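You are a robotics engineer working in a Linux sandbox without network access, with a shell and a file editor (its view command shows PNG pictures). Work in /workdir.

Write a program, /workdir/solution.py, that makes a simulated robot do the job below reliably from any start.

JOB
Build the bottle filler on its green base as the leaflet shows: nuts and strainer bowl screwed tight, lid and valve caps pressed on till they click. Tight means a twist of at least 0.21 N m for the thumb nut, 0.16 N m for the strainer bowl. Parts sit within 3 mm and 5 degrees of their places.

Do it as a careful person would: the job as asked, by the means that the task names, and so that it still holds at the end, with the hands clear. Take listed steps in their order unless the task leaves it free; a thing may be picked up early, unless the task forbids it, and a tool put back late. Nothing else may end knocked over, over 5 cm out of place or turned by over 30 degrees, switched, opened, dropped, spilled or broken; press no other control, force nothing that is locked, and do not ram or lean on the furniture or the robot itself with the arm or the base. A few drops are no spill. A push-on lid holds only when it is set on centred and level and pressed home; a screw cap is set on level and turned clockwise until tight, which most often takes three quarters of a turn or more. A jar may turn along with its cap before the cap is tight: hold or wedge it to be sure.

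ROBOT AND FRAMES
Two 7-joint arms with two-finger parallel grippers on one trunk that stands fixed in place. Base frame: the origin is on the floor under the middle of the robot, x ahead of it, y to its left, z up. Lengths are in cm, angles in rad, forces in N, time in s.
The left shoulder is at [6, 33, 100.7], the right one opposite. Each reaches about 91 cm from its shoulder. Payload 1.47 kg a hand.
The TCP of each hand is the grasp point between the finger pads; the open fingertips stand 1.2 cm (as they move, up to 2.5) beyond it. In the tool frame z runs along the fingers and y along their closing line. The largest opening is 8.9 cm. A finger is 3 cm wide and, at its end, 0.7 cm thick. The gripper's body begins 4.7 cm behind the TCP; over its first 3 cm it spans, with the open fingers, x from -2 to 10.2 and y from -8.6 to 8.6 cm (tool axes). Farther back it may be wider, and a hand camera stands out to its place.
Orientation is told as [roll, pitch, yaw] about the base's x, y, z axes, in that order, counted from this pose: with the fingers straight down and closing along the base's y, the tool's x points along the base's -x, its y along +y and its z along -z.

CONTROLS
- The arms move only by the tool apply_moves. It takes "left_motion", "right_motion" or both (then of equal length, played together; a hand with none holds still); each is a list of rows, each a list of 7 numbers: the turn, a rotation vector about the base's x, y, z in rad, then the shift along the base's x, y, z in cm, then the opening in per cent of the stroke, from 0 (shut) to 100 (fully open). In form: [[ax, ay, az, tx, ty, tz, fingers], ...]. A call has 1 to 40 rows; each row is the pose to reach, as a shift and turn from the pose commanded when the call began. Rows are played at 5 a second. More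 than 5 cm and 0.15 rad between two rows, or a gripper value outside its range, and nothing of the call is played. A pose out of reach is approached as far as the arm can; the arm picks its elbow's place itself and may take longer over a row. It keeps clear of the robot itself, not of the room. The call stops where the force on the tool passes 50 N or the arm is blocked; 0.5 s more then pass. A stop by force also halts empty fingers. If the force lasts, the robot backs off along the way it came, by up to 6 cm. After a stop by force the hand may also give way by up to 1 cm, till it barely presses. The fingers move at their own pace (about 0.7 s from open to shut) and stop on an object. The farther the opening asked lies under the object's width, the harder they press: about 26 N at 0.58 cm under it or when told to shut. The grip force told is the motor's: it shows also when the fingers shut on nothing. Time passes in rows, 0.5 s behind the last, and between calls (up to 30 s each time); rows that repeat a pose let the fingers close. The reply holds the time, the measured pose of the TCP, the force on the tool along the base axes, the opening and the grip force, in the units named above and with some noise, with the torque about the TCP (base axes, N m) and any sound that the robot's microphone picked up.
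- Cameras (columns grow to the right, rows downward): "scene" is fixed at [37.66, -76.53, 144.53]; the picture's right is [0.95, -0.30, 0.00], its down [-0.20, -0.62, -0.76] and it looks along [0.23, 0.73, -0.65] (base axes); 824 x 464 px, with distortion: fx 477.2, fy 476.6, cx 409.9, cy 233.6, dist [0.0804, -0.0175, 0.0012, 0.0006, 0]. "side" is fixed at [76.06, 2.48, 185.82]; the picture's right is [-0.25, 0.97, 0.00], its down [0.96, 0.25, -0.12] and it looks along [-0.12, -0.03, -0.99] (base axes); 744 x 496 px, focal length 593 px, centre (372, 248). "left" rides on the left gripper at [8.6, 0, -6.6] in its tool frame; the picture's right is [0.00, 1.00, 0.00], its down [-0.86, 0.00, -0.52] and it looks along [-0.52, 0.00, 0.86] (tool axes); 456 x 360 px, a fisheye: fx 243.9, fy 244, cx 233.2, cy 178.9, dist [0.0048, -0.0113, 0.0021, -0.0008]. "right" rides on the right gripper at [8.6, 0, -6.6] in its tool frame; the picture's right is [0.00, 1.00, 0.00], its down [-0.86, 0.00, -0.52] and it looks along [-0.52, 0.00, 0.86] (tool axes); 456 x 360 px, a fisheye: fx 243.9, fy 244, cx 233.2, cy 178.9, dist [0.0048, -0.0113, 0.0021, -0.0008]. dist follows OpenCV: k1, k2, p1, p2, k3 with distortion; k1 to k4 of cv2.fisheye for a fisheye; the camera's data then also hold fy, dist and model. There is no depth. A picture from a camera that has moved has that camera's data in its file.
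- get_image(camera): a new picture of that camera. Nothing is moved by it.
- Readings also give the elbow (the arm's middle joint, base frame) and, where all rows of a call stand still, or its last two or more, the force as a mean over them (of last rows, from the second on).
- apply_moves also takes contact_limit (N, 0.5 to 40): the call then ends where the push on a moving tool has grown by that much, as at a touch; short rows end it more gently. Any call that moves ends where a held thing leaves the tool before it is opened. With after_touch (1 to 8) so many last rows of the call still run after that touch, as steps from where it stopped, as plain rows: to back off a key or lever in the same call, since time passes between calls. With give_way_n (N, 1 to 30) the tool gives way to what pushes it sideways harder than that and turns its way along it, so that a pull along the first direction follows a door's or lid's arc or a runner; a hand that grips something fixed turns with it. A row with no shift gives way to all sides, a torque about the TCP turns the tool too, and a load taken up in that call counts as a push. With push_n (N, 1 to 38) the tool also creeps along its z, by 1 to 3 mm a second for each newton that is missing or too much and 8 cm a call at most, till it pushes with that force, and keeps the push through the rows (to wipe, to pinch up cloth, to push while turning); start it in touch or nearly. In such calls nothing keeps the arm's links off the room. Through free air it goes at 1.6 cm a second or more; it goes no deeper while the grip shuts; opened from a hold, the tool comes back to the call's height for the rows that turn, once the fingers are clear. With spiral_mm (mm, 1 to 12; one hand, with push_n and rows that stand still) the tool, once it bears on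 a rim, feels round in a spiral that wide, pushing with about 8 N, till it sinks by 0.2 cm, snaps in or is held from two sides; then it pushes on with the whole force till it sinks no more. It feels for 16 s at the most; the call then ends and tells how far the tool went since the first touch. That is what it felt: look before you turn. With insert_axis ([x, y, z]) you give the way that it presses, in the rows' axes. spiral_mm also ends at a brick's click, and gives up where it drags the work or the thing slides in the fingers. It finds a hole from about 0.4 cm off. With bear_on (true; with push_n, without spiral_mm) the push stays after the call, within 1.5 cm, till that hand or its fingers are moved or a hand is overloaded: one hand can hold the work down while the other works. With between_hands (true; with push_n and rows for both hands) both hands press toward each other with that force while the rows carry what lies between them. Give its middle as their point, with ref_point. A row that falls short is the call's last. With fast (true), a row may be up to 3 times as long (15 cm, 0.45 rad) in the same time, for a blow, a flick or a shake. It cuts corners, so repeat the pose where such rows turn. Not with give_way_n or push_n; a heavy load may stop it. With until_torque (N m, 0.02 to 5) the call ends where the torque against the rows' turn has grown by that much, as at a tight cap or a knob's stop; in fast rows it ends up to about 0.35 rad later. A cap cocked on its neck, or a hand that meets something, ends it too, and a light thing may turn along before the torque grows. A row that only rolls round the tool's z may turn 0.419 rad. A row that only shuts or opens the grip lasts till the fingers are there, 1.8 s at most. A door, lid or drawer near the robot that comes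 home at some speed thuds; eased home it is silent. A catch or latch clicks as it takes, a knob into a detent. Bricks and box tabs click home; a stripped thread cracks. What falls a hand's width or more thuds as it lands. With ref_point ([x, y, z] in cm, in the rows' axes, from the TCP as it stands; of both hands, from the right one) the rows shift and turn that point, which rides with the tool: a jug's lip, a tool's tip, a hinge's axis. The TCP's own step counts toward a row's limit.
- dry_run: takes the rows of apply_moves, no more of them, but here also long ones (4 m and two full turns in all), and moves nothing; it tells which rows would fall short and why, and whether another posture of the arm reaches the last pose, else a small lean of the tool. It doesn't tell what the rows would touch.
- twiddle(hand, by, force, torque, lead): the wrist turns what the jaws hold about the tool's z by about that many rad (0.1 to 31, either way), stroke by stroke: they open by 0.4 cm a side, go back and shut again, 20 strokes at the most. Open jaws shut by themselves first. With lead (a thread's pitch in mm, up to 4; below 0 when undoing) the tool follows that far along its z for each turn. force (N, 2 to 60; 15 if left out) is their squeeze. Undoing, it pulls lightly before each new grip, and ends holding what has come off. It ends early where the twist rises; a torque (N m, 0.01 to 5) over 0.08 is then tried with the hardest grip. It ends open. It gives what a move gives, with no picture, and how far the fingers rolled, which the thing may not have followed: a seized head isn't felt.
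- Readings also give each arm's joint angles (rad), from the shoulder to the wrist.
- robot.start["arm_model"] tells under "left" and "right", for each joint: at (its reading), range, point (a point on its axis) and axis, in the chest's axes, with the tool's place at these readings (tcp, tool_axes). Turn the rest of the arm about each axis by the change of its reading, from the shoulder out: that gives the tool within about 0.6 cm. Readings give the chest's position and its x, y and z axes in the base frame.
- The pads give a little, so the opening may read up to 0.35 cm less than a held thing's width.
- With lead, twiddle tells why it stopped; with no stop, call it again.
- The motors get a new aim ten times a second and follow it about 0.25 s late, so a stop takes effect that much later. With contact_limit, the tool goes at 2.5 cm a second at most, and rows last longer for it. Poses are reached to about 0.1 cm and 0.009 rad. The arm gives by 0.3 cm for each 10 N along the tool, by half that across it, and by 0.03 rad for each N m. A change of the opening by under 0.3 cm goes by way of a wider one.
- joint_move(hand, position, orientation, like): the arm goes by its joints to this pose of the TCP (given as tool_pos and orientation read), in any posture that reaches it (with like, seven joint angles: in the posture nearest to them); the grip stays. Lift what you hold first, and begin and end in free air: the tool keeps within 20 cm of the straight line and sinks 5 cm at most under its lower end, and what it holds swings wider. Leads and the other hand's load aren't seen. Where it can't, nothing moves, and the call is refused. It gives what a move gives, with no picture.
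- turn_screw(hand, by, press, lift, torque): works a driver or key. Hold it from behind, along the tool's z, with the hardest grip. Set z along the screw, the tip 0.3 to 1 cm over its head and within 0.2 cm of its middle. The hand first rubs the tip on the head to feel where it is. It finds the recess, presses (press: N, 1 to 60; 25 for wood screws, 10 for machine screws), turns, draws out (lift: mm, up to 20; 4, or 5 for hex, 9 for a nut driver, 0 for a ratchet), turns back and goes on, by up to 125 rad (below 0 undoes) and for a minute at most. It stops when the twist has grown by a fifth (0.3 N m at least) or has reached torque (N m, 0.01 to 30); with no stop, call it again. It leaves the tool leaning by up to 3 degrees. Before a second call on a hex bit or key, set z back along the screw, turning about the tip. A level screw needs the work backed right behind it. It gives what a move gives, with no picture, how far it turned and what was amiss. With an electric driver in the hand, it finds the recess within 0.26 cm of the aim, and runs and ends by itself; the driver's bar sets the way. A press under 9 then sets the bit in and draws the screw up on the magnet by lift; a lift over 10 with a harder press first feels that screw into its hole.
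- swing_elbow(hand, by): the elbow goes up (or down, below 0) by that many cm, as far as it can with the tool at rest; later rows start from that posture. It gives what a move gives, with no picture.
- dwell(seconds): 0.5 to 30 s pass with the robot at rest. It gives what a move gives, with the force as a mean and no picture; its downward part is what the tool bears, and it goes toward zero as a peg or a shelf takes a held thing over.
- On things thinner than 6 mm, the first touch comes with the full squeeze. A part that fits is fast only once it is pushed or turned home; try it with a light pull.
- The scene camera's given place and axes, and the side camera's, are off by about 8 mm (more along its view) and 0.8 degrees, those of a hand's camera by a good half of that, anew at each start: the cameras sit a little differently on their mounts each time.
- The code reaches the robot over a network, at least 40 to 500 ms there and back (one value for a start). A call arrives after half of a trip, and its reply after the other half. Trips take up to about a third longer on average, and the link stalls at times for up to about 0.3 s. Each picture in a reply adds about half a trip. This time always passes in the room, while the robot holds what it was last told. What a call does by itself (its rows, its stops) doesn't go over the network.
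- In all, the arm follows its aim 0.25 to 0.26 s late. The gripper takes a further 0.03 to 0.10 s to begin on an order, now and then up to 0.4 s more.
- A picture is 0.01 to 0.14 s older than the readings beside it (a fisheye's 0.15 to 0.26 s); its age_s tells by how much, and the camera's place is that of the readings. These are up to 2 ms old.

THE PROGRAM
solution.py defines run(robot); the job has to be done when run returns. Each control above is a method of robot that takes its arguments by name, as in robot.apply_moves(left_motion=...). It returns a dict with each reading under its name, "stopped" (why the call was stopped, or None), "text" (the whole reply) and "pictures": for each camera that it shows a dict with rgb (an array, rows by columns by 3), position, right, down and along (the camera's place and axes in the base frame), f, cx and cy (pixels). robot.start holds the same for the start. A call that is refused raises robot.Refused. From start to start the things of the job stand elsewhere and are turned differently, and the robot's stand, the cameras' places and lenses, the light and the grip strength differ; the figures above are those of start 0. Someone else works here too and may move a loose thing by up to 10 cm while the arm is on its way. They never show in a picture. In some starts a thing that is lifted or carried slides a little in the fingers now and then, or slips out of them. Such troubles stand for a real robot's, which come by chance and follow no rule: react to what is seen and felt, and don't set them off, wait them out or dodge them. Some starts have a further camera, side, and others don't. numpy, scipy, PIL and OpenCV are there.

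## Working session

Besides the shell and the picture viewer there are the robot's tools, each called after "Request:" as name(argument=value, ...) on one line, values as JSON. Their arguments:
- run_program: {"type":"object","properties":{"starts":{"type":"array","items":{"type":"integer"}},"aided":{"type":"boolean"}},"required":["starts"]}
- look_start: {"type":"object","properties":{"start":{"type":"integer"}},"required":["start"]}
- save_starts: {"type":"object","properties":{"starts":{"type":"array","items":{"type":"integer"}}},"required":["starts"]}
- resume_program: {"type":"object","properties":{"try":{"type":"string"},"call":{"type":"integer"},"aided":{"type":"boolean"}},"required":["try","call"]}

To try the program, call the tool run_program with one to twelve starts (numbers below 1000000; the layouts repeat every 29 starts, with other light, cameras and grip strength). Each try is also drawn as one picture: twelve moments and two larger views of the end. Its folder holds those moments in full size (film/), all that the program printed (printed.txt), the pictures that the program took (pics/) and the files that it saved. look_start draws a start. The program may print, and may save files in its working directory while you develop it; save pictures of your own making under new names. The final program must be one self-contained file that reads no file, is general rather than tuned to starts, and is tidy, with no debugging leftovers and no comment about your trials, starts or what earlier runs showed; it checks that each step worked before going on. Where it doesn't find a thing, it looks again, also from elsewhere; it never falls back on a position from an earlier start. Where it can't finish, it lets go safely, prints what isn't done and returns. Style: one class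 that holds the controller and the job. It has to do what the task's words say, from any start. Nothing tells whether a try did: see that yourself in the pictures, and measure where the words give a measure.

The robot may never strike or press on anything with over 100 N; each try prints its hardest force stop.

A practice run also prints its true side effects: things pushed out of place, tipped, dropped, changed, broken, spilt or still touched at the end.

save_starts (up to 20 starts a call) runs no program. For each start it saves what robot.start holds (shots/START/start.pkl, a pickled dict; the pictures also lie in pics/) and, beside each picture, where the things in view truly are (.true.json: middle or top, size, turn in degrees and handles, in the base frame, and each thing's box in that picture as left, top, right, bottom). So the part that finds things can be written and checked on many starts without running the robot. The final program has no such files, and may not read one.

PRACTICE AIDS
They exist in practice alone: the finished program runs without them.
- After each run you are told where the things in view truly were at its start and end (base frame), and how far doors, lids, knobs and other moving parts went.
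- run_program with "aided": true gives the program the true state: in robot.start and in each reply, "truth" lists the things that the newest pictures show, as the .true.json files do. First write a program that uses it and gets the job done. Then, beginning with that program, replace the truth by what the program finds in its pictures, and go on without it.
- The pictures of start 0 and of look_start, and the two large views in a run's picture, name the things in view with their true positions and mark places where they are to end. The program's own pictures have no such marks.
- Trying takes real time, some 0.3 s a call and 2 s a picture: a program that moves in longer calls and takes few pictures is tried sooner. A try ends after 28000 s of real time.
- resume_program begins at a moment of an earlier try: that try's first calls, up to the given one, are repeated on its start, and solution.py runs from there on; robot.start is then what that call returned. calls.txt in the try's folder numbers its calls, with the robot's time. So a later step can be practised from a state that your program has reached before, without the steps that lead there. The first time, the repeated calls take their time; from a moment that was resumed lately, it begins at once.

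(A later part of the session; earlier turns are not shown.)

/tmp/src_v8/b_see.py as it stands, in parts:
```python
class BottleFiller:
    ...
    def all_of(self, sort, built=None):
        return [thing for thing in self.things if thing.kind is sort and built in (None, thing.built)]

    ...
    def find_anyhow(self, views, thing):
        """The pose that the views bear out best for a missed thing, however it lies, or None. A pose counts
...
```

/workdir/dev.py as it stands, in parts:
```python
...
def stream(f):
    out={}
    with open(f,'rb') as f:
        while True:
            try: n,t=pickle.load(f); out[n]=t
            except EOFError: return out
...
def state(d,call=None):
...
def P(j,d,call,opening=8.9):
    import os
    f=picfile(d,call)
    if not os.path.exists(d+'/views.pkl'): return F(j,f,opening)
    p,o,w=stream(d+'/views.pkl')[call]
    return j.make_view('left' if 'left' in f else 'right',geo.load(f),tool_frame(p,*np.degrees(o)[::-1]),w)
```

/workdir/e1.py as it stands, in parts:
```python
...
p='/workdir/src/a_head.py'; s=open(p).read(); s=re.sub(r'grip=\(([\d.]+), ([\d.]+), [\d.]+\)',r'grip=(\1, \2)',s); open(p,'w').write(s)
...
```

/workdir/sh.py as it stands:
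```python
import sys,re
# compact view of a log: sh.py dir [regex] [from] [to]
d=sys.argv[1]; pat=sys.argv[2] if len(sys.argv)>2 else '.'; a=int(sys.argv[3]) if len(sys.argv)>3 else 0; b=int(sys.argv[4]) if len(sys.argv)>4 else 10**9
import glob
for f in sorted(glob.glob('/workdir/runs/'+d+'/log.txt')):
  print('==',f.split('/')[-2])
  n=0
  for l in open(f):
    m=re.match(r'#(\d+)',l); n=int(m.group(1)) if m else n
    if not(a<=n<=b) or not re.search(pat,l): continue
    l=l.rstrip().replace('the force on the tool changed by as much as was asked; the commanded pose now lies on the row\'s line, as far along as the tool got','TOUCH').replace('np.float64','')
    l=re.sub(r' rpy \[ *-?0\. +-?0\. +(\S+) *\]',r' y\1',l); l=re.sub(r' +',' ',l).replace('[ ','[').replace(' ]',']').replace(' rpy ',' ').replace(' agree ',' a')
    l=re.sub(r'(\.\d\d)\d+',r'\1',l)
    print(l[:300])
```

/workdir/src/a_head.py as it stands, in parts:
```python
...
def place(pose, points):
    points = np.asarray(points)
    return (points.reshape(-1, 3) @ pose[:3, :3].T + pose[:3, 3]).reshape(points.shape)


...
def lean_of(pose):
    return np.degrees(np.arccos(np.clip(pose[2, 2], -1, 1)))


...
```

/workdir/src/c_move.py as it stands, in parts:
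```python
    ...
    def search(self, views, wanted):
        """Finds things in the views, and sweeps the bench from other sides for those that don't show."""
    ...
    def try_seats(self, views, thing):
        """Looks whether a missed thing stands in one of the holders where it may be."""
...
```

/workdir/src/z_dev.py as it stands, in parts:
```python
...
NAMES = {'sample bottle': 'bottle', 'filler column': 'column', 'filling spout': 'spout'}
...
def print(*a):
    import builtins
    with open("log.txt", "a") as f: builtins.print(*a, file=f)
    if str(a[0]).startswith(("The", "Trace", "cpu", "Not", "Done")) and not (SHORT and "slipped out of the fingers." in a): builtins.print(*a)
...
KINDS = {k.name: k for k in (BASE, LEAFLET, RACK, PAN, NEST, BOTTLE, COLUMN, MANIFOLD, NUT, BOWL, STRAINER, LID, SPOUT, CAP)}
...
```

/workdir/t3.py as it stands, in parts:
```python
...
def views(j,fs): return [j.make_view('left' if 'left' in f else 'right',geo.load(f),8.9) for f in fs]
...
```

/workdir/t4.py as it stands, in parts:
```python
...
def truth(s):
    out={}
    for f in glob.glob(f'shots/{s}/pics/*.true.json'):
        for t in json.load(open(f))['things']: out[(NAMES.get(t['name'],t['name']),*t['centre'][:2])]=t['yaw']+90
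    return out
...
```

Request:
run_program(starts=[53,54], aided=true)

```text
start 53: the program ran to its end; ended at 599 s after 263 calls; force stops 0; side effects: none; picture: runs/030_start53/film.png
truly, at the start (base frame, cm): drip pan middle [56.4, 28.3, 74.9], turned -90.0 degrees; bottle nest middle [66.8, 34.0, 75.4], turned -87.0 degrees; sample bottle middle [75.4, 40.7, 78.1], turned -89.0 degrees; sample bottle middle [81.1, 33.8, 78.1], turned -69.0 degrees; sample bottle middle [73.0, 23.6, 78.1], turned -101.0 degrees; filler column middle [73.0, -22.5, 83.1], turned -90.0 degrees; filler column middle [73.0, -27.7, 83.1], turned -90.0 degrees; manifold middle [56.7, 2.6, 75.9], turned -93.0 degrees; filling spout middle [73.0, -32.7, 79.3], turned -90.0 degrees; filling spout middle [73.0, -37.5, 79.3], turned -90.0 degrees; filling spout middle [73.0, -42.3, 79.3], turned -90.0 degrees; strainer middle [54.7, -28.0, 75.9], turned -94.0 degrees; thumb nut middle [80.5, 16.9, 74.8], turned -88.0 degrees; thumb nut middle [83.3, 0.0, 74.8], turned -116.0 degrees; valve cap middle [63.8, -21.8, 75.0], turned -81.0 degrees; valve cap middle [60.4, -30.6, 75.0], turned -98.0 degrees
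truly, at the end (base frame, cm): drip pan middle [70.7, 1.8, 76.5], turned -78.0 degrees; bottle nest middle [66.8, 34.0, 75.4], turned -87.0 degrees; sample bottle middle [75.4, 40.7, 78.1], turned -89.0 degrees; sample bottle middle [81.1, 33.8, 78.1], turned -69.0 degrees; sample bottle middle [74.2, 24.9, 78.1], turned -132.0 degrees; filler column middle [63.5, -24.2, 77.2], turned -80.0 degrees; filler column middle [63.5, -28.7, 82.5], turned -96.0 degrees; manifold middle [56.7, 2.6, 75.9], turned -93.0 degrees; filling spout middle [73.0, -32.7, 79.3], turned -90.0 degrees; filling spout middle [73.0, -37.5, 79.3], turned -90.0 degrees; filling spout middle [73.0, -42.3, 79.3], turned -90.0 degrees; strainer middle [54.2, -28.5, 75.9], turned -94.0 degrees; thumb nut middle [70.7, 22.7, 74.8], turned -153.0 degrees; thumb nut middle [83.3, 0.0, 74.8], turned -116.0 degrees; valve cap middle [59.2, -21.8, 75.0], turned -121.0 degrees; valve cap middle [60.4, -30.6, 75.0], turned -98.0 degrees
uilt_at(holder, y).pose @ frame((0, offset, z)), y),
                                                 ~~~~~~~~~~~~~^^^^^^^^^^^
  File "solution.py", line 1648, in built_at
    return min(self.all_of(sort, built=True), key=lambda thing: np.linalg.norm(thing.pose[:2, 3] - at[:2]))
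ValueError: min() iterable argument is empty

Trace 251 spout , line 1656, in add
    self.install(sort, new_seat(self.toward_plan(self.built_at(holder, y).pose @ frame((0, offset, z)), y),
                                                 ~~~~~~~~~~~~~^^^^^^^^^^^
  File "solution.py", line 1648, in built_at
    return min(self.all_of(sort, built=True), key=lambda thing: np.linalg.norm(thing.pose[:2, 3] - at[:2]))
ValueError: min() iterable argument is empty

Trace 251 spout , line 1656, in add
    self.install(sort, new_seat(self.toward_plan(self.built_at(holder, y).pose @ frame((0, offset, z)), y),
                                                 ~~~~~~~~~~~~~^^^^^^^^^^^
  File "solution.py", line 1648, in built_at
    return min(self.all_of(sort, built=True), key=lambda thing: np.linalg.norm(thing.pose[:2, 3] - at[:2]))
ValueError: min() iterable argument is empty

Trace 251 valve cap , line 1656, in add
    self.install(sort, new_seat(self.toward_plan(self.built_at(holder, y).pose @ frame((0, offset, z)), y),
                                                 ~~~~~~~~~~~~~^^^^^^^^^^^
  File "solution.py", line 1648, in built_at
    return min(self.all_of(sort, built=True), key=lambda thing: np.linalg.norm(thing.pose[:2, 3] - at[:2]))
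ValueError: min() iterable argument is empty

Trace 251 valve cap , line 1656, in add
    self.install(sort, new_seat(self.toward_plan(self.built_at(holder, y).pose @ frame((0, offset, z)), y),
                                                 ~~~~~~~~~~~~~^^^^^^^^^^^
  File "solution.py", line 1648, in built_at
    return min(self.all_of(sort, built=True), key=lambda thing: np.linalg.norm(thing.pose[:2, 3] - at[:2]))
ValueError: min() iterable argument is empty

Trace 251 valve cap , line 1656, in add
    self.install(sort, new_seat(self.toward_plan(self.built_at(holder, y).pose @ frame((0, offset, z)), y),
                                                 ~~~~~~~~~~~~~^^^^^^^^^^^
  File "solution.py", line 1648, in built_at
    return min(self.all_of(sort, built=True), key=lambda thing: np.linalg.norm(thing.pose[:2, 3] - at[:2]))
ValueError: min() iterable argument is empty

The drip pan doesn't show in its place.
cpu 163.14085573 sim 598.3 calls 263

start 54: the program ran to its end; ended at 1398 s after 702 calls; force stops 0; side effects: none; picture: runs/030_start54/film.png
truly, at the start (base frame, cm): drip pan middle [56.1, 26.1, 74.9], turned -75.0 degrees; bottle nest middle [66.9, 31.9, 75.4], turned -91.0 degrees; sample bottle middle [82.6, 26.6, 78.1], turned -54.0 degrees; sample bottle middle [74.7, 33.7, 78.1], turned -69.0 degrees; sample bottle middle [73.0, 21.6, 78.1], turned -103.0 degrees; filler column middle [73.0, -22.5, 83.1], turned -90.0 degrees; filler column middle [73.0, -27.7, 83.1], turned -90.0 degrees; manifold middle [57.1, -1.4, 75.9], turned -76.0 degrees; filling spout middle [73.0, -32.7, 79.3], turned -90.0 degrees; filling spout middle [73.0, -37.5, 79.3], turned -90.0 degrees; filling spout middle [73.0, -42.3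, 79.3], turned -90.0 degrees; strainer middle [57.3, -30.8, 75.9], turned -71.0 degrees; thumb nut middle [77.9, 10.6, 74.8], turned -81.0 degrees; thumb nut middle [81.7, 1.7, 74.8], turned -64.0 degrees; valve cap middle [65.4, -21.5, 75.0], turned -98.0 degrees; valve cap middle [65.2, -26.8, 75.0], turned -69.0 degrees
truly, at the end (base frame, cm): drip pan middle [69.5, 4.5, 76.4], turned -90.0 degrees; bottle nest middle [66.9, 31.9, 75.4], turned -91.0 degrees; sample bottle middle [82.6, 26.6, 78.1], turned -54.0 degrees; sample bottle middle [74.7, 33.7, 78.1], turned -69.0 degrees; sample bottle middle [73.0, 21.6, 78.1], turned -103.0 degrees; filler column middle [75.4, -10.1, 75.2], turned 0.0 degrees; filler column middle [69.5, 14.5, 83.5], turned 179.0 degrees; manifold middle [58.8, -0.9, 75.8], turned -75.0 degrees; filling spout middle [73.0, -32.7, 79.3], turned -90.0 degrees; filling spout middle [73.0, -37.5, 79.3], turned -90.0 degrees; filling spout middle [73.0, -42.3, 79.3], turned -90.0 degrees; strainer middle [57.3, -30.8, 75.9], turned -71.0 degrees; thumb nut middle [70.1, 4.1, 77.1], turned -85.0 degrees; thumb nut middle [69.5, 14.5, 91.4], turned -65.0 degrees; valve cap middle [65.4, -21.5, 75.0], turned -98.0 degrees; valve cap middle [65.2, -26.8, 75.0], turned -69.0 degrees
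sort, new_seat(self.toward_plan(self.built_at(holder, y).pose @ frame((0, offset, z)), y),
                                                 ~~~~~~~~~~~~~^^^^^^^^^^^
  File "solution.py", line 1648, in built_at
    return min(self.all_of(sort, built=True), key=lambda thing: np.linalg.norm(thing.pose[:2, 3] - at[:2]))
ValueError: min() iterable argument is empty

Trace 694 spout , line 1656, in add
    self.install(sort, new_seat(self.toward_plan(self.built_at(holder, y).pose @ frame((0, offset, z)), y),
                                                 ~~~~~~~~~~~~~^^^^^^^^^^^
  File "solution.py", line 1648, in built_at
    return min(self.all_of(sort, built=True), key=lambda thing: np.linalg.norm(thing.pose[:2, 3] - at[:2]))
ValueError: min() iterable argument is empty

Trace 694 spout , line 1656, in add
    self.install(sort, new_seat(self.toward_plan(self.built_at(holder, y).pose @ frame((0, offset, z)), y),
                                                 ~~~~~~~~~~~~~^^^^^^^^^^^
  File "solution.py", line 1648, in built_at
    return min(self.all_of(sort, built=True), key=lambda thing: np.linalg.norm(thing.pose[:2, 3] - at[:2]))
ValueError: min() iterable argument is empty

Trace 694 valve cap , line 1656, in add
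    self.install(sort, new_seat(self.toward_plan(self.built_at(holder, y).pose @ frame((0, offset, z)), y),
                                                 ~~~~~~~~~~~~~^^^^^^^^^^^
  File "solution.py", line 1648, in built_at
    return min(self.all_of(sort, built=True), key=lambda thing: np.linalg.norm(thing.pose[:2, 3] - at[:2]))
ValueError: min() iterable argument is empty

Trace 694 valve cap , line 1656, in add
    self.install(sort, new_seat(self.toward_plan(self.built_at(holder, y).pose @ frame((0, offset, z)), y),
                                                 ~~~~~~~~~~~~~^^^^^^^^^^^
  File "solution.py", line 1648, in built_at
    return min(self.all_of(sort, built=True), key=lambda thing: np.linalg.norm(thing.pose[:2, 3] - at[:2]))
ValueError: min() iterable argument is empty

Trace 694 valve cap , line 1656, in add
    self.install(sort, new_seat(self.toward_plan(self.built_at(holder, y).pose @ frame((0, offset, z)), y),
                                                 ~~~~~~~~~~~~~^^^^^^^^^^^
  File "solution.py", line 1648, in built_at
    return min(self.all_of(sort, built=True), key=lambda thing: np.linalg.norm(thing.pose[:2, 3] - at[:2]))
ValueError: min() iterable argument is empty

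cpu 179.827573123 sim 1397.9 calls 702
```

```bash
cd /workdir; python3 sh.py '030_start53' 'plan|DROP|found|anyhow|Trace.*Runt|fall|placed|stopped' | cut -c1-230 | head -50;  python3 sh.py '030_start54' 'plan|DROP|found|anyhow|Trace.*Runt|fall|placed' | cut -c1-230 | head -70
```

```text
== 030_start53
#52 83s plan left drip pan [56.51 28.25 74.04] y0.2 {T[-0.11 0.05 -0.04] y0 t0} [56.51 28.42 77.37] ytr [90.2 15. 0.] [69.48 -2.34 78.37] ytr [89.9 15. 0.] 10.13
#65 125s DROPPED drip pan [69.48 -2.53 76.35] [0.1 0. 0.] 0.89 [69.48 -2.51 76.39] y-0.1
#84 158s anyhow drip pan 4 [[72. -1.12 80.16] ytr [54.1 34.3 40.1] a0.53 n 395]
#97 188s anyhow drip pan 4 [[71.55 2.26 77.69] ytr [189.9 -35.8 -1.9] a0.73 n 114]
#116 231s anyhow drip pan 4 [[73.19 2.71 79.03] ytr [188.9 -57.2 2.5] a0.80 n 433]
The fall 116 drip pan [69. -3. 77.] [72. 3. 79.] lean 123
 self.install(sort, new_seat(self.toward_plan(self.built_at(holder, y).pose @ frame((0, offset, z)), y),
 self.install(sort, new_seat(self.toward_plan(self.built_at(holder, y).pose @ frame((0, offset, z)), y),
 self.install(sort, new_seat(self.toward_plan(self.built_at(holder, y).pose @ frame((0, offset, z)), y),
 self.install(sort, new_seat(self.toward_plan(self.built_at(holder, y).pose @ frame((0, offset, z)), y),
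#116 231s plan left thumb nut [80.54 16.88 74.04] y0. {T[-0.04 0.02 -0.09] y2 t0} [80.29 16.93 77.11] ytr [170. 15. 0.] [56.28 24.87 77.11] ytr [210. 15. 0.] 11.54
#127 260s DROPPED thumb nut [61.74 22.89 80.81] [-0.2 -0.1 28.4] 0.39 [64.19 21.53 80.84] [0. 0.1 22.9]
#150 298s anyhow thumb nut 16 [[70.67 22.72 74.04] y0. a0.92 n 325]
The fall 150 thumb nut [62. 23. 82.] [71. 23. 75.] lean 0
#150 298s plan right column [72.95 -27.6 74.64] y0.2 {T[0.05 -0.1 -0.04] y0 t0} [72.95 -28.37 88.14] ytr [270.2 35. -0.] [68.73 14.49 88.54] ytr [179.9 35. 0.] 10.52
#163 339s DROPPED column [62.22 -24.9 79.3] [-0.3 0.3 -1.] {T[10.74 2.35 -4.7] y0 t0} 0.09 [62.52 -27.76 79.3] [-0.2 -0. -1.]
#178 366s anyhow column 40 [[63.52 -28.73 74.04] y84.5 a0.77 n 458]
The fall 178 column [62. -25. 88.] [64. -29. 83.] lean 0
#178 366s plan right column [72.93 -22.4 74.64] y0.2 {T[0.07 -0.1 -0.04] y0 t0} [72.85 -22.4 87.85] ytr [180.2 5. 0.] [69.39 -12.51 88.25] ytr [179.9 5. 0.] 5.13
#191 416s DROPPED column [71.19 -17.77 80.62] [-0.1 -0. 0.7] {T[1.81 -4.85 -6.02] y1 t0} 0.25 [72.08 -20.02 81.29] [0. 0.1 0.5]
#206 441s anyhow column 4 [[71.26 -23.06 80.81] ytr [306.8 49.2 -58.1] a0.55 n 369]
#222 480s anyhow column 6 [[71.19 -24.62 77.68] [-172.8 90. 0.] a0.55 n 326]
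#235 512s anyhow column 17 [[71.39 -22.56 80.03] ytr [358.2 69.2 -12.4] a0.86 n 429]
#251 559s anyhow column 10 [[71.35 -22.55 80.02] ytr [182.3 -70.1 8.5] a0.90 n 458]
The fall 251 column [71. -18. 89.] [64. -24. 77.] lean 110
 left, right = (place(self.toward_plan(self.built_at(COLUMN, y).pose, y), (0, 0, 13)) for y in SOCKETS)
 self.install(sort, new_seat(self.toward_plan(self.built_at(holder, y).pose @ frame((0, offset, z)), y),
 self.install(sort, new_seat(self.toward_plan(self.built_at(holder, y).pose @ frame((0, offset, z)), y),
 self.install(sort, new_seat(self.toward_plan(self.built_at(holder, y).pose @ frame((0, offset, z)), y),
 self.install(sort, new_seat(self.toward_plan(self.built_at(holder, y).pose @ frame((0, offset, z)), y),
 self.install(sort, new_seat(self.toward_plan(self.built_at(holder, y).pose @ frame((0, offset, z)), y),
 self.install(sort, new_seat(self.toward_plan(self.built_at(holder, y).pose @ frame((0, offset, z)), y),
 self.install(sort, new_seat(self.toward_plan(self.built_at(holder, y).pose @ frame((0, offset, z)), y),
 self.install(sort, new_seat(self.toward_plan(self.built_at(holder, y).pose @ frame((0, offset, z)), y),
 self.install(sort, new_seat(self.toward_plan(self.built_at(holder, y).pose @ frame((0, offset, z)), y),
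 self.install(sort, new_seat(self.toward_plan(self.built_at(holder, y).pose @ frame((0, offset, z)), y),
 self.install(sort, new_seat(self.toward_plan(self.built_at(holder, y).pose @ frame((0, offset, z)), y),
== 030_start54
#52 89s plan left drip pan [56.1 26.11 73.98] y15.3 {T[-0. -0.01 0.02] y15 t0} [56.06 26.28 77.31] ytr [105.3 15. 0.] [69.49 -2.29 78.31] ytr [90. 15. 0.] 10.08
#65 132s DROPPED drip pan [69.55 -2.56 76.08] [0.2 0.2 -0.1] 0.82 [69.49 -0.13 78.05] y0.
The fall 84 drip pan [70. -3. 77.] [69. -2. 76.] lean 0
 self.install(sort, new_seat(self.toward_plan(self.built_at(holder, y).pose @ frame((0, offset, z)), y),
 self.install(sort, new_seat(self.toward_plan(self.built_at(holder, y).pose @ frame((0, offset, z)), y),
 self.install(sort, new_seat(self.toward_plan(self.built_at(holder, y).pose @ frame((0, offset, z)), y),
 self.install(sort, new_seat(self.toward_plan(self.built_at(holder, y).pose @ frame((0, offset, z)), y),
#84 164s plan left thumb nut [77.98 10.57 73.98] y0. {T[-0.08 0.03 -0.03] y9 t0} [77.73 10.57 77.05] ytr [180. 15. 0.] [56.26 22.41 77.05] ytr [200. 15. 0.] 11.40
#99 195s DROPPED thumb nut [58.43 20.63 80.82] [-0.1 0.1 16.8] 0.55 [59.97 18.53 80.78] y13.3
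#120 232s anyhow thumb nut 19 [[62.97 15.32 73.98] y0. a0.87 n 351]
The fall 120 thumb nut [58. 21. 82.] [63. 15. 75.] lean 0
#120 232s plan right column [73.19 -27.6 74.58] y-0.8 {T[-0.19 -0.1 0.02] y0 t0} [73.17 -28.37 88.08] ytr [269.2 35. 0.] [68.72 14.53 88.48] ytr [180. 35. 0.] 10.52
#149 308s placed column [69.54 14.52 74.98] y0. {T[-0.04 -0.02 0.02] y-90 t0} [[69.59 14.51 74.98] y0.2 a0.97 n 114] [[69.49 14.5 75.03] [-0. 0.5 0.3] a0.96 n 114] [69.49 14.53 74.98] y0.
#149 308s plan right column [73.26 -22.4 74.58] y-0.8 {T[-0.26 -0.1 0.02] y0 t0} [73.18 -22.4 87.79] ytr [179.2 5. 0.] [69.41 -12.47 88.19] ytr [180. 5. 0.] 5.13
#159 327s DROPPED column [69.73 -12.46 82.04] [-0.1 -0.1 0.1] 0.27 [69.5 -12.47 81.98] y0.
#176 356s anyhow column 11 [[75.36 -18.66 75.23] [-89.7 90. 0.] a0.86 n 461]
The fall 176 column [70. -12. 91.] [75. -10. 75.] lean 90
#176 356s plan left manifold [57.08 -1.39 73.98] y14.2 {T[0.02 -0.01 0.02] y14 t0} [57.06 -1.32 76.88] ytr [104.2 5. 0.] [69.56 9.87 90.88] ytr [90. 5. 0.] 7.86
#190 397s DROPPED manifold [59.27 3.03 84.43] y8.4 {T[-2.37 -4.43 -10.43] y14 t0} 0.19 [58.26 0.81 84.44] [0.1 0. 11.3]
#212 439s anyhow manifold 7 [[59.01 -3.92 75.78] [-165. -90. 0.] a0.74 n 675]
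The fall 212 manifold [59. 3. 86.] [61. -3. 76.] lean 90
#212 439s plan left thumb nut [81.72 1.76 73.98] y0. {T[-0.02 -0.06 -0.03] y26 t0} [81.21 1.94 77.17] ytr [160. 30. 0.] [69.05 14.7 94.48] ytr [160.2 30. 0.] 12.28
#235 489s placed thumb nut [69.54 14.46 91.29] y0.2 {T[-0.04 0.04 0.06] y26 t0} [[69.52 14.54 91.29] y0.2 a0.76 n 85] [[69.52 14.54 91.32] [0.2 0.8 0.2] a0.78 n 85] [69.56 14.52 91.29] y0.2
#256 690s placed thumb nut [69.54 14.53 90.53] y0.2 {T[-0.04 -0.03 0.02] y25 t0} [[69.46 14.53 90.53] y0.2 a0.71 n 86] [[69.49 14.53 90.55] [-0.1 -2.1 0.2] a0.80 n 88] [69.56 14.52 90.53] y0.2
#256 690s plan right thumb nut [62.97 15.32 73.98] y0. {T[0.03 -0.02 -0.03] y24 t0} [62. 15.32 77.13] ytr [180. 40. 0.] [68.59 5.06 94.44] ytr [180.2 40. 0.] 15.13
#304 761s placed thumb nut [56.58 19.99 73.98] y0. {T[0.02 -0.09 -0.03] y114 t0} [[56.61 19.98 73.98] y0. a0.85 n 87] [[56.6 19.99 74.19] [-0.7 0.5 -0.] a0.93 n 86] [56.5 20. 73.98] y0.
#304 761s plan left thumb nut [56.61 19.98 73.98] y0. {T[-0.01 -0.08 -0.03] y114 t0} [56.45 20.03 76.97] ytr [160. 10. 0.] [69.4 5.09 94.28] ytr [170.2 10. 0.] 8.79
#354 835s placed thumb nut [56.48 19.99 73.98] y0. {T[-0.08 0.01 -0.03] y115 t0} [[56.44 19.99 73.98] y0. a0.76 n 83] [[56.48 19.98 74.02] [-0.5 -1.3 0.] a0.80 n 83] [56.5 20. 73.98] y0.
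#354 835s plan left thumb nut [56.44 19.99 73.98] y0. {T[-0.04 0.01 -0.03] y115 t0} [56.29 20.08 76.97] ytr [150. 10. 0.] [69.4 5.12 94.28] ytr [160.2 10. 0.] 9.24
#400 896s placed thumb nut [56.55 19.99 73.98] y0. {T[-0.05 0.01 -0.03] y115 t0} [[56.58 20.01 73.98] y0. a0.75 n 84] [[56.6 20. 73.99] [-0.8 -1.1 0.] a0.76 n 83] [56.5 20. 73.98] y0.
#400 896s plan left thumb nut [56.58 20.01 73.98] y0. {T[-0.08 -0.01 -0.03] y115 t0} [56.42 20.01 76.97] ytr [180. 10. 0.] [69.4 5.12 94.28] ytr [160.2 10. 0.] 9.40
#446 959s placed thumb nut [56.49 20.01 73.98] y0. {T[0.01 0.09 -0.03] y114 t0} [[56.52 20.04 73.98] y0. a0.78 n 83] [[56.53 20.05 73.97] [0. -1.3 -0.] a0.86 n 83] [56.5 20. 73.98] y0.
#446 959s plan left thumb nut [56.52 20.04 73.98] y0. {T[-0.02 0.06 -0.03] y114 t0} [56.36 20.04 76.97] ytr [180. 10. 0.] [69.4 5.04 94.28] ytr [190.2 10. 0.] 8.87
#492 1021s placed thumb nut [56.51 20.02 73.98] y0. {T[-0.01 -0.02 -0.03] y108 t0} [[56.49 20.04 73.98] y0. a0.73 n 83] [[56.55 20.05 74.05] [0.1 -1. -0.] a0.75 n 83] [56.5 20. 73.98] y0.
#492 1021s plan left thumb nut [56.49 20.04 73.98] y0. {T[0.01 -0.04 -0.03] y108 t0} [56.35 20.12 76.97] ytr [150. 10. 0.] [69.4 5.09 94.28] ytr [170.2 10. 0.] 10.21
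#538 1085s placed thumb nut [56.51 19.97 73.98] y0. {T[-0.01 0.03 -0.03] y108 t0} [[56.47 19.98 73.98] y0. a0.73 n 84] [[56.51 19.96 74.03] [-0.5 -1.1 0.] a0.75 n 84] [56.5 20. 73.98] y0.
#538 1085s plan left thumb nut [56.47 19.98 73.98] y0. {T[0.03 0.02 -0.03] y108 t0} [56.42 20.04 76.87] ytr [130. 5. 0.] [69.5 5.12 94.18] ytr [140.2 5. 0.] 10.18
#584 1146s placed thumb nut [56.51 19.99 73.98] y0. {T[-0.01 0.01 -0.03] y107 t0} [[56.52 19.99 73.98] y0. a0.84 n 83] [[56.52 20. 73.97] [0.4 -0.4 -0.] a0.86 n 83] [56.5 20. 73.98] y0.
#584 1146s plan left thumb nut [56.52 19.99 73.98] y0. {T[-0.02 0.01 -0.03] y107 t0} [56.28 19.9 77.05] ytr [200. 15. 0.] [69.37 5.23 94.36] ytr [140.2 15. 0.] 9.80
#632 1227s anyhow thumb nut 14 [[88.17 17.99 75.75] [-3.7 58.8 -26.9] a0.94 n 160]
#653 1275s anyhow thumb nut 6 [[68.69 4.53 78.03] [1.4 76.6 -22.9] a0.58 n 226]
#674 1321s anyhow thumb nut 25 [[70.87 2.89 77.3] [-179. 82.5 -58.2] a0.66 n 319]
#694 1376s anyhow thumb nut 7 [[86.86 17.89 76.83] [-1.1 38.5 -40.] a0.80 n 289]
Trace 694 thumb nut RuntimeError('short search []')
 self.install(sort, new_seat(self.toward_plan(self.built_at(holder, y).pose @ frame((0, offset, z)), y),
 self.install(sort, new_seat(self.toward_plan(self.built_at(holder, y).pose @ frame((0, offset, z)), y),
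 self.install(sort, new_seat(self.toward_plan(self.built_at(holder, y).pose @ frame((0, offset, z)), y),
 self.install(sort, new_seat(self.toward_plan(self.built_at(holder, y).pose @ frame((0, offset, z)), y),
 self.install(sort, new_seat(self.toward_plan(self.built_at(holder, y).pose @ frame((0, offset, z)), y),
 self.install(sort, new_seat(self.toward_plan(self.built_at(holder, y).pose @ frame((0, offset, z)), y),
 self.install(sort, new_seat(self.toward_plan(self.built_at(holder, y).pose @ frame((0, offset, z)), y),
 self.install(sort, new_seat(self.toward_plan(self.built_at(holder, y).pose @ frame((0, offset, z)), y),
 self.install(sort, new_seat(self.toward_plan(self.built_at(holder, y).pose @ frame((0, offset, z)), y),
```

```bash
cd /workdir; python3 sh.py '030_start53' . 60 116 | cut -c1-200 | head -40; python3 sh.py '030_start54' . 60 84 | cut -c1-200 | head -24; grep -h -a 'Trace.*Error' runs/030_*/log.txt | head; grep -a -A6 'Trace .* drip pan' runs/030_*/log.txt | cut -c1-200 | head -30
```

```text
== 030_start53
#61 115s gripped 5.60 22.40 drip pan [56.36 28.3 74.04] y-0.2 {T[0.04 -0. -0.04] y0 t0} [[56.38 28.31 74.03] [-0.1 0. -0.1] a0.76 n 150]
#65 125s DROPPED drip pan [69.48 -2.53 76.35] [0.1 0. 0.] 0.89 [69.48 -2.51 76.39] y-0.1
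The drip pan slipped out of the fingers.
#65 125s slipped drip pan [69.48 -2.53 76.35] [0.1 0. 0.]
#84 158s confirm column [72.93 -22.4 74.64] y0.2 {T[0.07 -0.1 -0.04] y0 t0} [[73.02 -22.34 74.64] y-1.2 a0.85 n 59] 0.15
#84 158s CASE drip pan [56.36 28.3 74.04] y-0.2 4
#84 158s confirm drip pan [69.48 -2.51 75.04] y-0.1 {T[1.22 4.31 0.56] y12 t0} [[70.06 -2.46 75.04] y-3.6 a0.42 n 680] 0.52
#84 158s anyhow drip pan 4 [[72. -1.12 80.16] ytr [54.1 34.3 40.1] a0.53 n 395]
#97 188s confirm column [72.93 -22.4 74.64] y0.2 {T[0.07 -0.1 -0.04] y0 t0} [[72.89 -22.36 74.64] y-0.4 a0.82 n 120] 0.21
#97 188s CASE drip pan [56.36 28.3 74.04] y-0.2 4
#97 188s confirm drip pan [69.48 -2.51 75.04] y-0.1 {T[1.22 4.31 0.56] y12 t0} [[70.66 -2.98 75.04] y-1.9 a0.41 n 536] 0.53
#97 188s anyhow drip pan 4 [[71.55 2.26 77.69] ytr [189.9 -35.8 -1.9] a0.73 n 114]
#104 212s elbow [27.7, 49.28, 112.8] [70.3 14.84 88.37] ytr [111.1 48.1 -0.1]
#105 214s elbow [26.62, 34.47, 122.13] [70.29 14.89 88.4] ytr [111.1 48.1 -0.2] [-0.15, 0.59, 0.32, 1.7, 0.96, 0.70, -1.83]
#116 231s CASE drip pan [56.36 28.3 74.04] y-0.2 4
#116 231s confirm drip pan [69.48 -2.51 75.04] y-0.1 {T[1.22 4.31 0.56] y12 t0} [[69.43 -2.33 75.04] y-0.4 a0.50 n 680] 0.48
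#116 231s anyhow drip pan 4 [[73.19 2.71 79.03] ytr [188.9 -57.2 2.5] a0.80 n 433]
The fall 116 drip pan [69. -3. 77.] [72. 3. 79.] lean 123
Trace 116 drip pan ution.py", line 1764, in print
 if str(a[0]).startswith(("The", "Trace", "cpu", "Not", "Done")) and not (SHORT and "slipped out of the fingers." in a): builtins.print(*a)
 ^^^^^^^^^^^^^^^^^^^^^^^^^^^^^^^^^^
ValueError: The truth value of an array with more than one element is ambiguous. Use a.any() or a.all()
Trace 116 bottle nest , line 1656, in add
 self.install(sort, new_seat(self.toward_plan(self.built_at(holder, y).pose @ frame((0, offset, z)), y),
 ~~~~~~~~~~~~~^^^^^^^^^^^
 File "solution.py", line 1648, in built_at
 return min(self.all_of(sort, built=True), key=lambda thing: np.linalg.norm(thing.pose[:2, 3] - at[:2]))
ValueError: min() iterable argument is empty
Trace 116 bottle , line 1656, in add
 self.install(sort, new_seat(self.toward_plan(self.built_at(holder, y).pose @ frame((0, offset, z)), y),
 ~~~~~~~~~~~~~^^^^^^^^^^^
 File "solution.py", line 1648, in built_at
 return min(self.all_of(sort, built=True), key=lambda thing: np.linalg.norm(thing.pose[:2, 3] - at[:2]))
ValueError: min() iterable argument is empty
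Trace 116 bottle , line 1656, in add
 self.install(sort, new_seat(self.toward_plan(self.built_at(holder, y).pose @ frame((0, offset, z)), y),
 ~~~~~~~~~~~~~^^^^^^^^^^^
 File "solution.py", line 1648, in built_at
 return min(self.all_of(sort, built=True), key=lambda thing: np.linalg.norm(thing.pose[:2, 3] - at[:2]))
== 030_start54
#61 122s gripped 5.60 22.80 drip pan [56.08 26.12 73.98] y15.2 {T[0.02 -0.02 0.02] y15 t0} [[56.06 26.09 74.02] [0.2 0.2 15.4] a0.78 n 150]
#65 132s DROPPED drip pan [69.55 -2.56 76.08] [0.2 0.2 -0.1] 0.82 [69.49 -0.13 78.05] y0.
The drip pan slipped out of the fingers.
#65 132s slipped drip pan [69.55 -2.56 76.08] [0.2 0.2 -0.1]
#84 164s confirm column [73.26 -22.4 74.58] y-0.8 {T[-0.26 -0.1 0.02] y0 t0} [[73.09 -22.33 74.58] y-0. a0.95 n 62] 0.26
#84 164s CASE drip pan [56.08 26.12 73.98] y15.2 4
#84 164s confirm drip pan [69.49 -2.47 74.98] y0. {T[0.01 6.97 0.52] y0 t4} [[69.47 -2.45 74.98] y-0.8 a0.58 n 680] 0.54
The fall 84 drip pan [70. -3. 77.] [69. -2. 76.] lean 0
Trace 84 drip pan ution.py", line 1764, in print
 if str(a[0]).startswith(("The", "Trace", "cpu", "Not", "Done")) and not (SHORT and "slipped out of the fingers." in a): builtins.print(*a)
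 ^^^^^^^^^^^^^^^^^^^^^^^^^^^^^^^^^^
ValueError: The truth value of an array with more than one element is ambiguous. Use a.any() or a.all()
Trace 84 bottle nest , line 1656, in add
 self.install(sort, new_seat(self.toward_plan(self.built_at(holder, y).pose @ frame((0, offset, z)), y),
 ~~~~~~~~~~~~~^^^^^^^^^^^
 File "solution.py", line 1648, in built_at
 return min(self.all_of(sort, built=True), key=lambda thing: np.linalg.norm(thing.pose[:2, 3] - at[:2]))
ValueError: min() iterable argument is empty
Trace 84 bottle , line 1656, in add
 self.install(sort, new_seat(self.toward_plan(self.built_at(holder, y).pose @ frame((0, offset, z)), y),
 ~~~~~~~~~~~~~^^^^^^^^^^^
 File "solution.py", line 1648, in built_at
 return min(self.all_of(sort, built=True), key=lambda thing: np.linalg.norm(thing.pose[:2, 3] - at[:2]))
Trace 694 thumb nut RuntimeError('short search []')
runs/030_start53/log.txt:Trace 116 drip pan ution.py", line 1764, in print
runs/030_start53/log.txt-    if str(a[0]).startswith(("The", "Trace", "cpu", "Not", "Done")) and not (SHORT and "slipped out of the fingers." in a): builtins.print(*a)
runs/030_start53/log.txt-                                                                                       ^^^^^^^^^^^^^^^^^^^^^^^^^^^^^^^^^^
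runs/030_start53/log.txt-ValueError: The truth value of an array with more than one element is ambiguous. Use a.any() or a.all()
runs/030_start53/log.txt-
runs/030_start53/log.txt-Trace 116 bottle nest , line 1656, in add
runs/030_start53/log.txt-    self.install(sort, new_seat(self.toward_plan(self.built_at(holder, y).pose @ frame((0, offset, z)), y),
--
runs/030_start54/log.txt:Trace 84 drip pan ution.py", line 1764, in print
runs/030_start54/log.txt-    if str(a[0]).startswith(("The", "Trace", "cpu", "Not", "Done")) and not (SHORT and "slipped out of the fingers." in a): builtins.print(*a)
runs/030_start54/log.txt-                                                                                       ^^^^^^^^^^^^^^^^^^^^^^^^^^^^^^^^^^
runs/030_start54/log.txt-ValueError: The truth value of an array with more than one element is ambiguous. Use a.any() or a.all()
runs/030_start54/log.txt-
runs/030_start54/log.txt-Trace 84 bottle nest , line 1656, in add
runs/030_start54/log.txt-    self.install(sort, new_seat(self.toward_plan(self.built_at(holder, y).pose @ frame((0, offset, z)), y),
```

```bash
cd /workdir; cat pv.py; grep get_image runs/030_start53/calls.txt | awk '{printf "%s ",$1}'; echo; grep get_image runs/030_start54/calls.txt | awk '{printf "%s ",$1}' | cut -c1-400
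```

```text
"""pv.py RUNDIR call call ... : pictures of these calls (nearest earlier get_image) with the model drawn in"""
from dev import *
d=glob.glob('/workdir/runs/'+sys.argv[1])[0]
V=sorted(stream(d+'/views.pkl'))
ims=[]
for a in sys.argv[2:]:
    n=max(v for v in V if v<=int(a.rstrip('m'))); j=state(d,n+12); v=P(j,d,n)
    ims.append(overlay(j,v,[t for t in j.things if not t.missed and t.kind.width] if a.endswith('m') else [],s=1.4,gain=1.2,label=str(n)))
sheet(ims,cols=min(3,len(ims)))
5 8 11 14 19 22 25 28 31 34 37 43 46 49 52 56 61 74 77 80 84 87 90 93 97 103 108 113 116 119 124 132 136 143 150 156 161 168 171 174 178 184 189 196 199 202 206 212 215 218 222 225 228 231 235 241 244 247 251 258 263 
5 8 11 14 19 22 25 28 31 34 37 43 46 49 52 56 61 74 77 80 84 91 96 104 108 113 120 126 131 133 136 139 142 145 149 152 157 164 167 170 176 182 187 195 200 205 212 215 220 222 225 228 231 235 256 261 266 268 272 275 277 280 282 285 287 290 292 294 297 300 304 311 316 318 322 325 327 330 332 335 337 340 342 344 347 350 354 357 362 364 368 371 373 376 378 381 383 386 388 390 393 396 400 403 408 410 4
```

```bash
cd /workdir; cat cases.py; grep -a -c CASE runs/0{23,24,26,27,28,29,30}_*/log.txt | grep -v ':0'; python3 pv.py 030_start53 74 77 80 84 235 251
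```

```text
from dev import *
# (run,start,call of the drop,kind,views)
OLD=[(24,36,598,CAP),(24,38,None,CAP),(24,32,None,BOTTLE),(24,29,197,NUT),(24,35,316,COLUMN),(23,26,144,BOTTLE),(23,26,169,BOTTLE),(23,26,284,COLUMN),(23,27,385,NUT),(23,27,450,COLUMN),(23,27,294,BOTTLE)]
def old(r,s,n,sort,k=3):
    d=rundir(r,s)
    if n is None: n=[int(l.split()[0][1:]) for l in open(d+'/log.txt') if l[0]=='#' and ' slipped ' in l][-1]
    j=state(d,n+3); j.held=None
    V=[v for v in sorted(stream(d+'/views.pkl')) if v>n][:k]
    T=stream(d+'/truth.pkl'); tr=[t for v in V for t in T[v] if NAMES.get(t['name'],t['name'])==sort.name]
    for t in j.things:
        t.trace=None
        if t.kind is sort and not t.missed:
            c=place(t.pose,(0,0,sort.height/2))
            if min(np.linalg.norm(c-x['centre']) for x in tr)>0.5 and not t.built: j.miss(t)
    tr={tuple(x['centre']):(x['yaw']+90,x['tilt']) for x in tr if all(np.linalg.norm(place(t.pose,(0,0,sort.height/2))-x['centre'])>0.5 for t in j.all_of(sort) if not t.missed)}
    return j,[P(j,d,v) for v in V],tr
def desc(sort,p):
    z=p[:3,2]; return '%s head %.0f lean %.0f'%(place(p,(0,0,sort.height/2)).round(1),np.degrees(np.arctan2(z[1],z[0])),lean_of(p))
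if __name__=='__main__':
  for c in OLD:
    j,views,tr=old(*c); t0=time.time(); pass
    print(c[:3],c[3].name,tr,'%.1fs'%(time.time()-t0))

    t0=time.time(); j.find_fallen(views,c[3]); print('  %d fits %.1fs'%(len(j.results),time.time()-t0))
    for r in j.results[:3]: print('     s%.2f a%.2f w%.2f n%d %d'%(r.score,r.agree,r.worth,r.count,r.at_rest),desc(c[3],r.pose))
runs/026_start1/log.txt:13
runs/027_start39/log.txt:1
runs/027_start40/log.txt:3
runs/027_start41/log.txt:2
runs/027_start43/log.txt:1
runs/027_start45/log.txt:2
runs/027_start46/log.txt:1
runs/028_start48/log.txt:14
runs/028_start49/log.txt:1
runs/028_start50/log.txt:13
runs/028_start52/log.txt:1
runs/029_start47/log.txt:53
runs/030_start53/log.txt:9
runs/030_start54/log.txt:8
```

View /workdir/v/a.png

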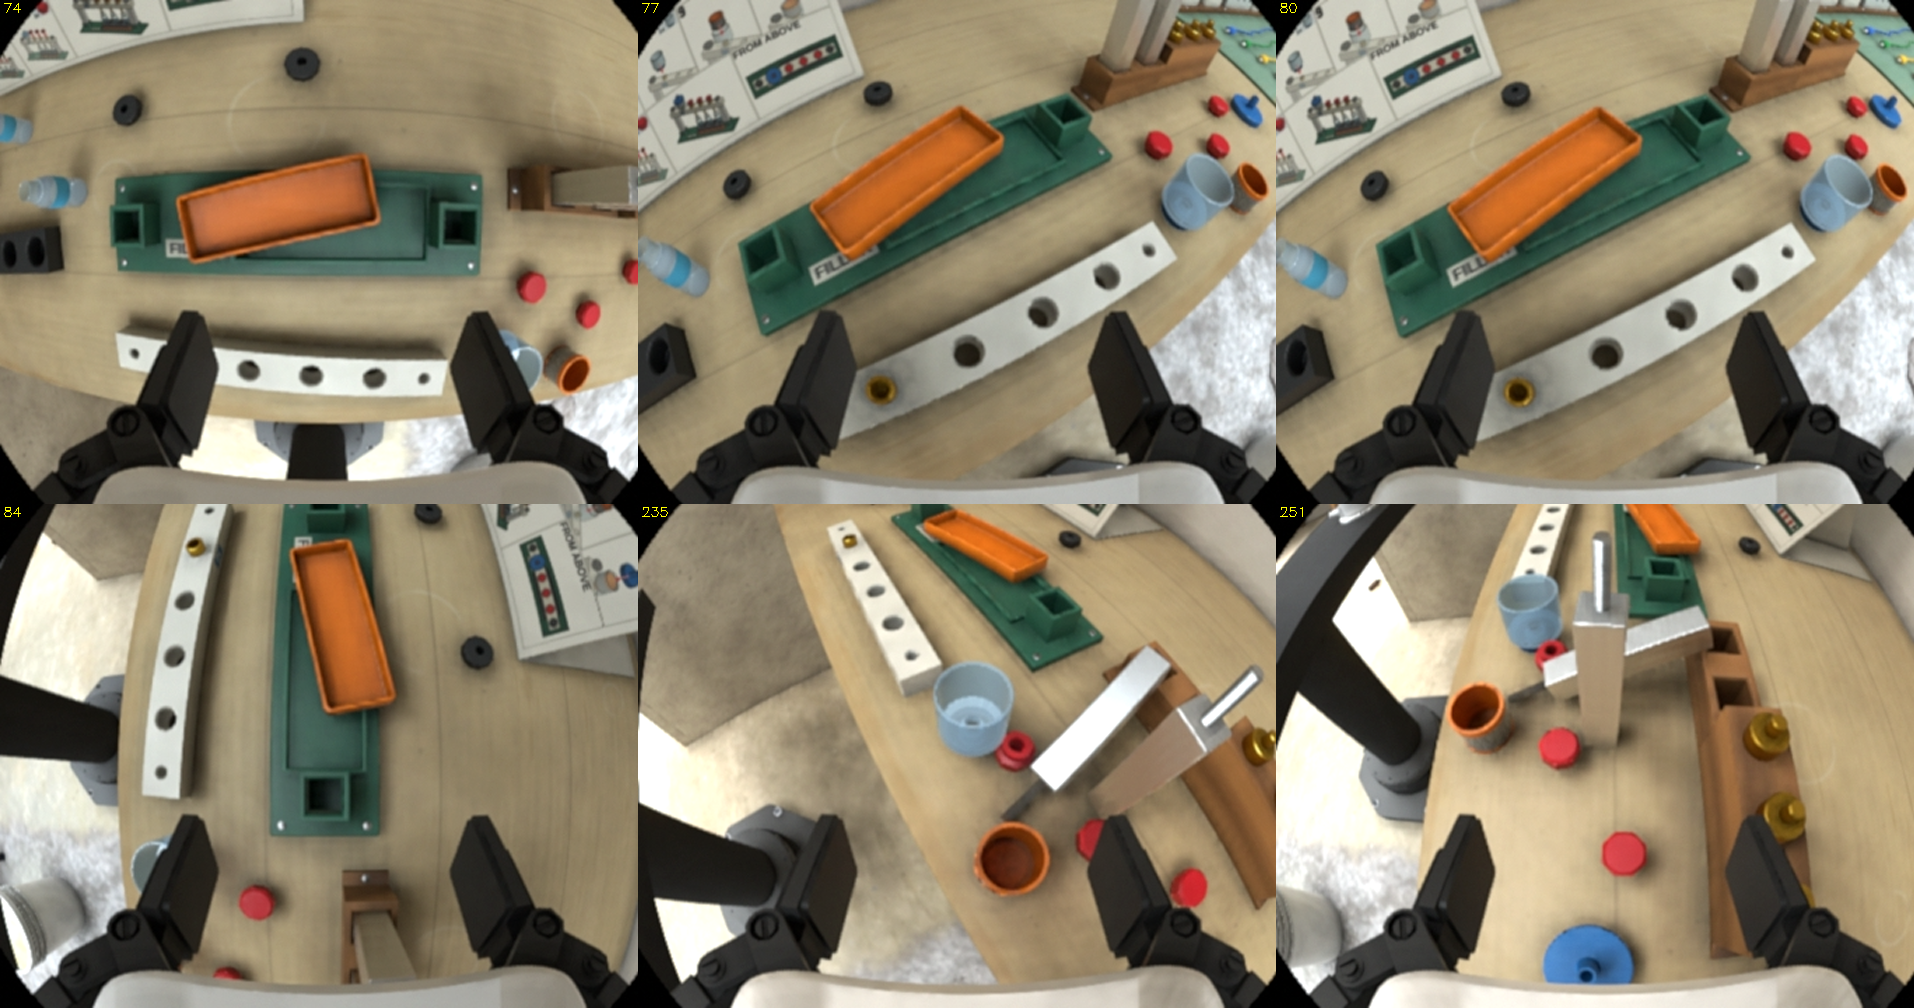

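```bash
cd /workdir; export OMP_NUM_THREADS=1 OPENBLAS_NUM_THREADS=1; cat > cases.py <<'E'
"""cases.py RUNGLOB [regex]: the finder on the saved searches"""
from dev import *
import re
from multiprocessing import Pool
def listing(globs,pat='.'):
    out=[]
    for g in globs.split(','):
      for d in sorted(glob.glob('/workdir/runs/'+g)):
        for l in open(d+'/log.txt'):
            m=re.match(r'#(\d+) \S+ CASE ([a-z ]+) \[.* (\d)$',l)
            if m and re.search(pat,d[-11:]+' '+m.group(1)+' '+m.group(2)): out.append((d,int(m.group(1)),m.group(2),int(m.group(3))))
    return out
def desc(sort,p):
    z=p[:3,2]; return '%s head %.0f lean %.0f'%(place(p,(0,0,sort.height/2)).round(1),np.degrees(np.arctan2(z[1],z[0])),lean_of(p))
def load(d,n,name,k):
    j=state(d,n); j.held=None; sort=KINDS[name]
    V=[v for v in sorted(stream(d+'/views.pkl')) if v<=n][-k:]
    thing=[t for t in j.all_of(sort) if t.missed][0]
    try: T=stream(d+'/truth.pkl')
    except Exception: T={}
    tr=[t for v in V for t in T.get(v,[]) if NAMES.get(t['name'],t['name'])==name]
    tr={tuple(x['centre']):x.get('tilt',0) for x in tr if all(np.linalg.norm(place(t.pose,(0,0,sort.height/2))-x['centre'])>0.8 for t in j.all_of(sort) if not t.missed)}
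    return j,thing,[P(j,d,v) for v in V],tr
def one(c):
    try: j,thing,views,tr=load(*c)
    except Exception as e: return '%s %d ERR %r'%(c[0][-11:],c[1],e)
    j.note=lambda *a:None; t0=time.process_time(); sort=thing.kind; j.results=[]
    j.try_seats(views,thing); seat=not thing.missed
    pose=thing.pose if seat else j.find_anyhow(views,thing)
    e=min([(np.linalg.norm(place(pose,(0,0,sort.height/2))-k),abs(lean_of(pose)-v)) for k,v in tr.items()],default=None) if pose is not None else None
    verdict='ok' if e and e[0]<.5 and e[1]<8 else 'none' if pose is None and not tr else 'MISS' if pose is None else 'WRONG' if tr else 'UNK'
    r=j.results[0] if j.results else None
    return '%-5s %s %d %s %s %s | %s %.0fs'%(verdict,c[0][-11:],c[1],c[2],'seat' if seat else r and 'w%.2f a%.2f n%d s%.2f'%(r.worth,r.agree,r.count,r.score),desc(sort,pose) if pose is not None else r and desc(sort,r.pose),tr if verdict!='ok' else '',time.process_time()-t0)
if __name__=='__main__':
    C=listing(*sys.argv[1:])
    with Pool(2) as p:
        for l in p.imap(one,C): print(l,flush=True)
E
time python3 cases.py '027_*,028_*,029_*,030_*' > /tmp/c0.txt 2>&1; cut -c1-170 /tmp/c0.txt | grep -v '^none'; grep -c ^none /tmp/c0.txt
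```

```text
Still running in the background as job /tmp/bash_jobs.1000/875b53eb0f64 (pid 4640).
```

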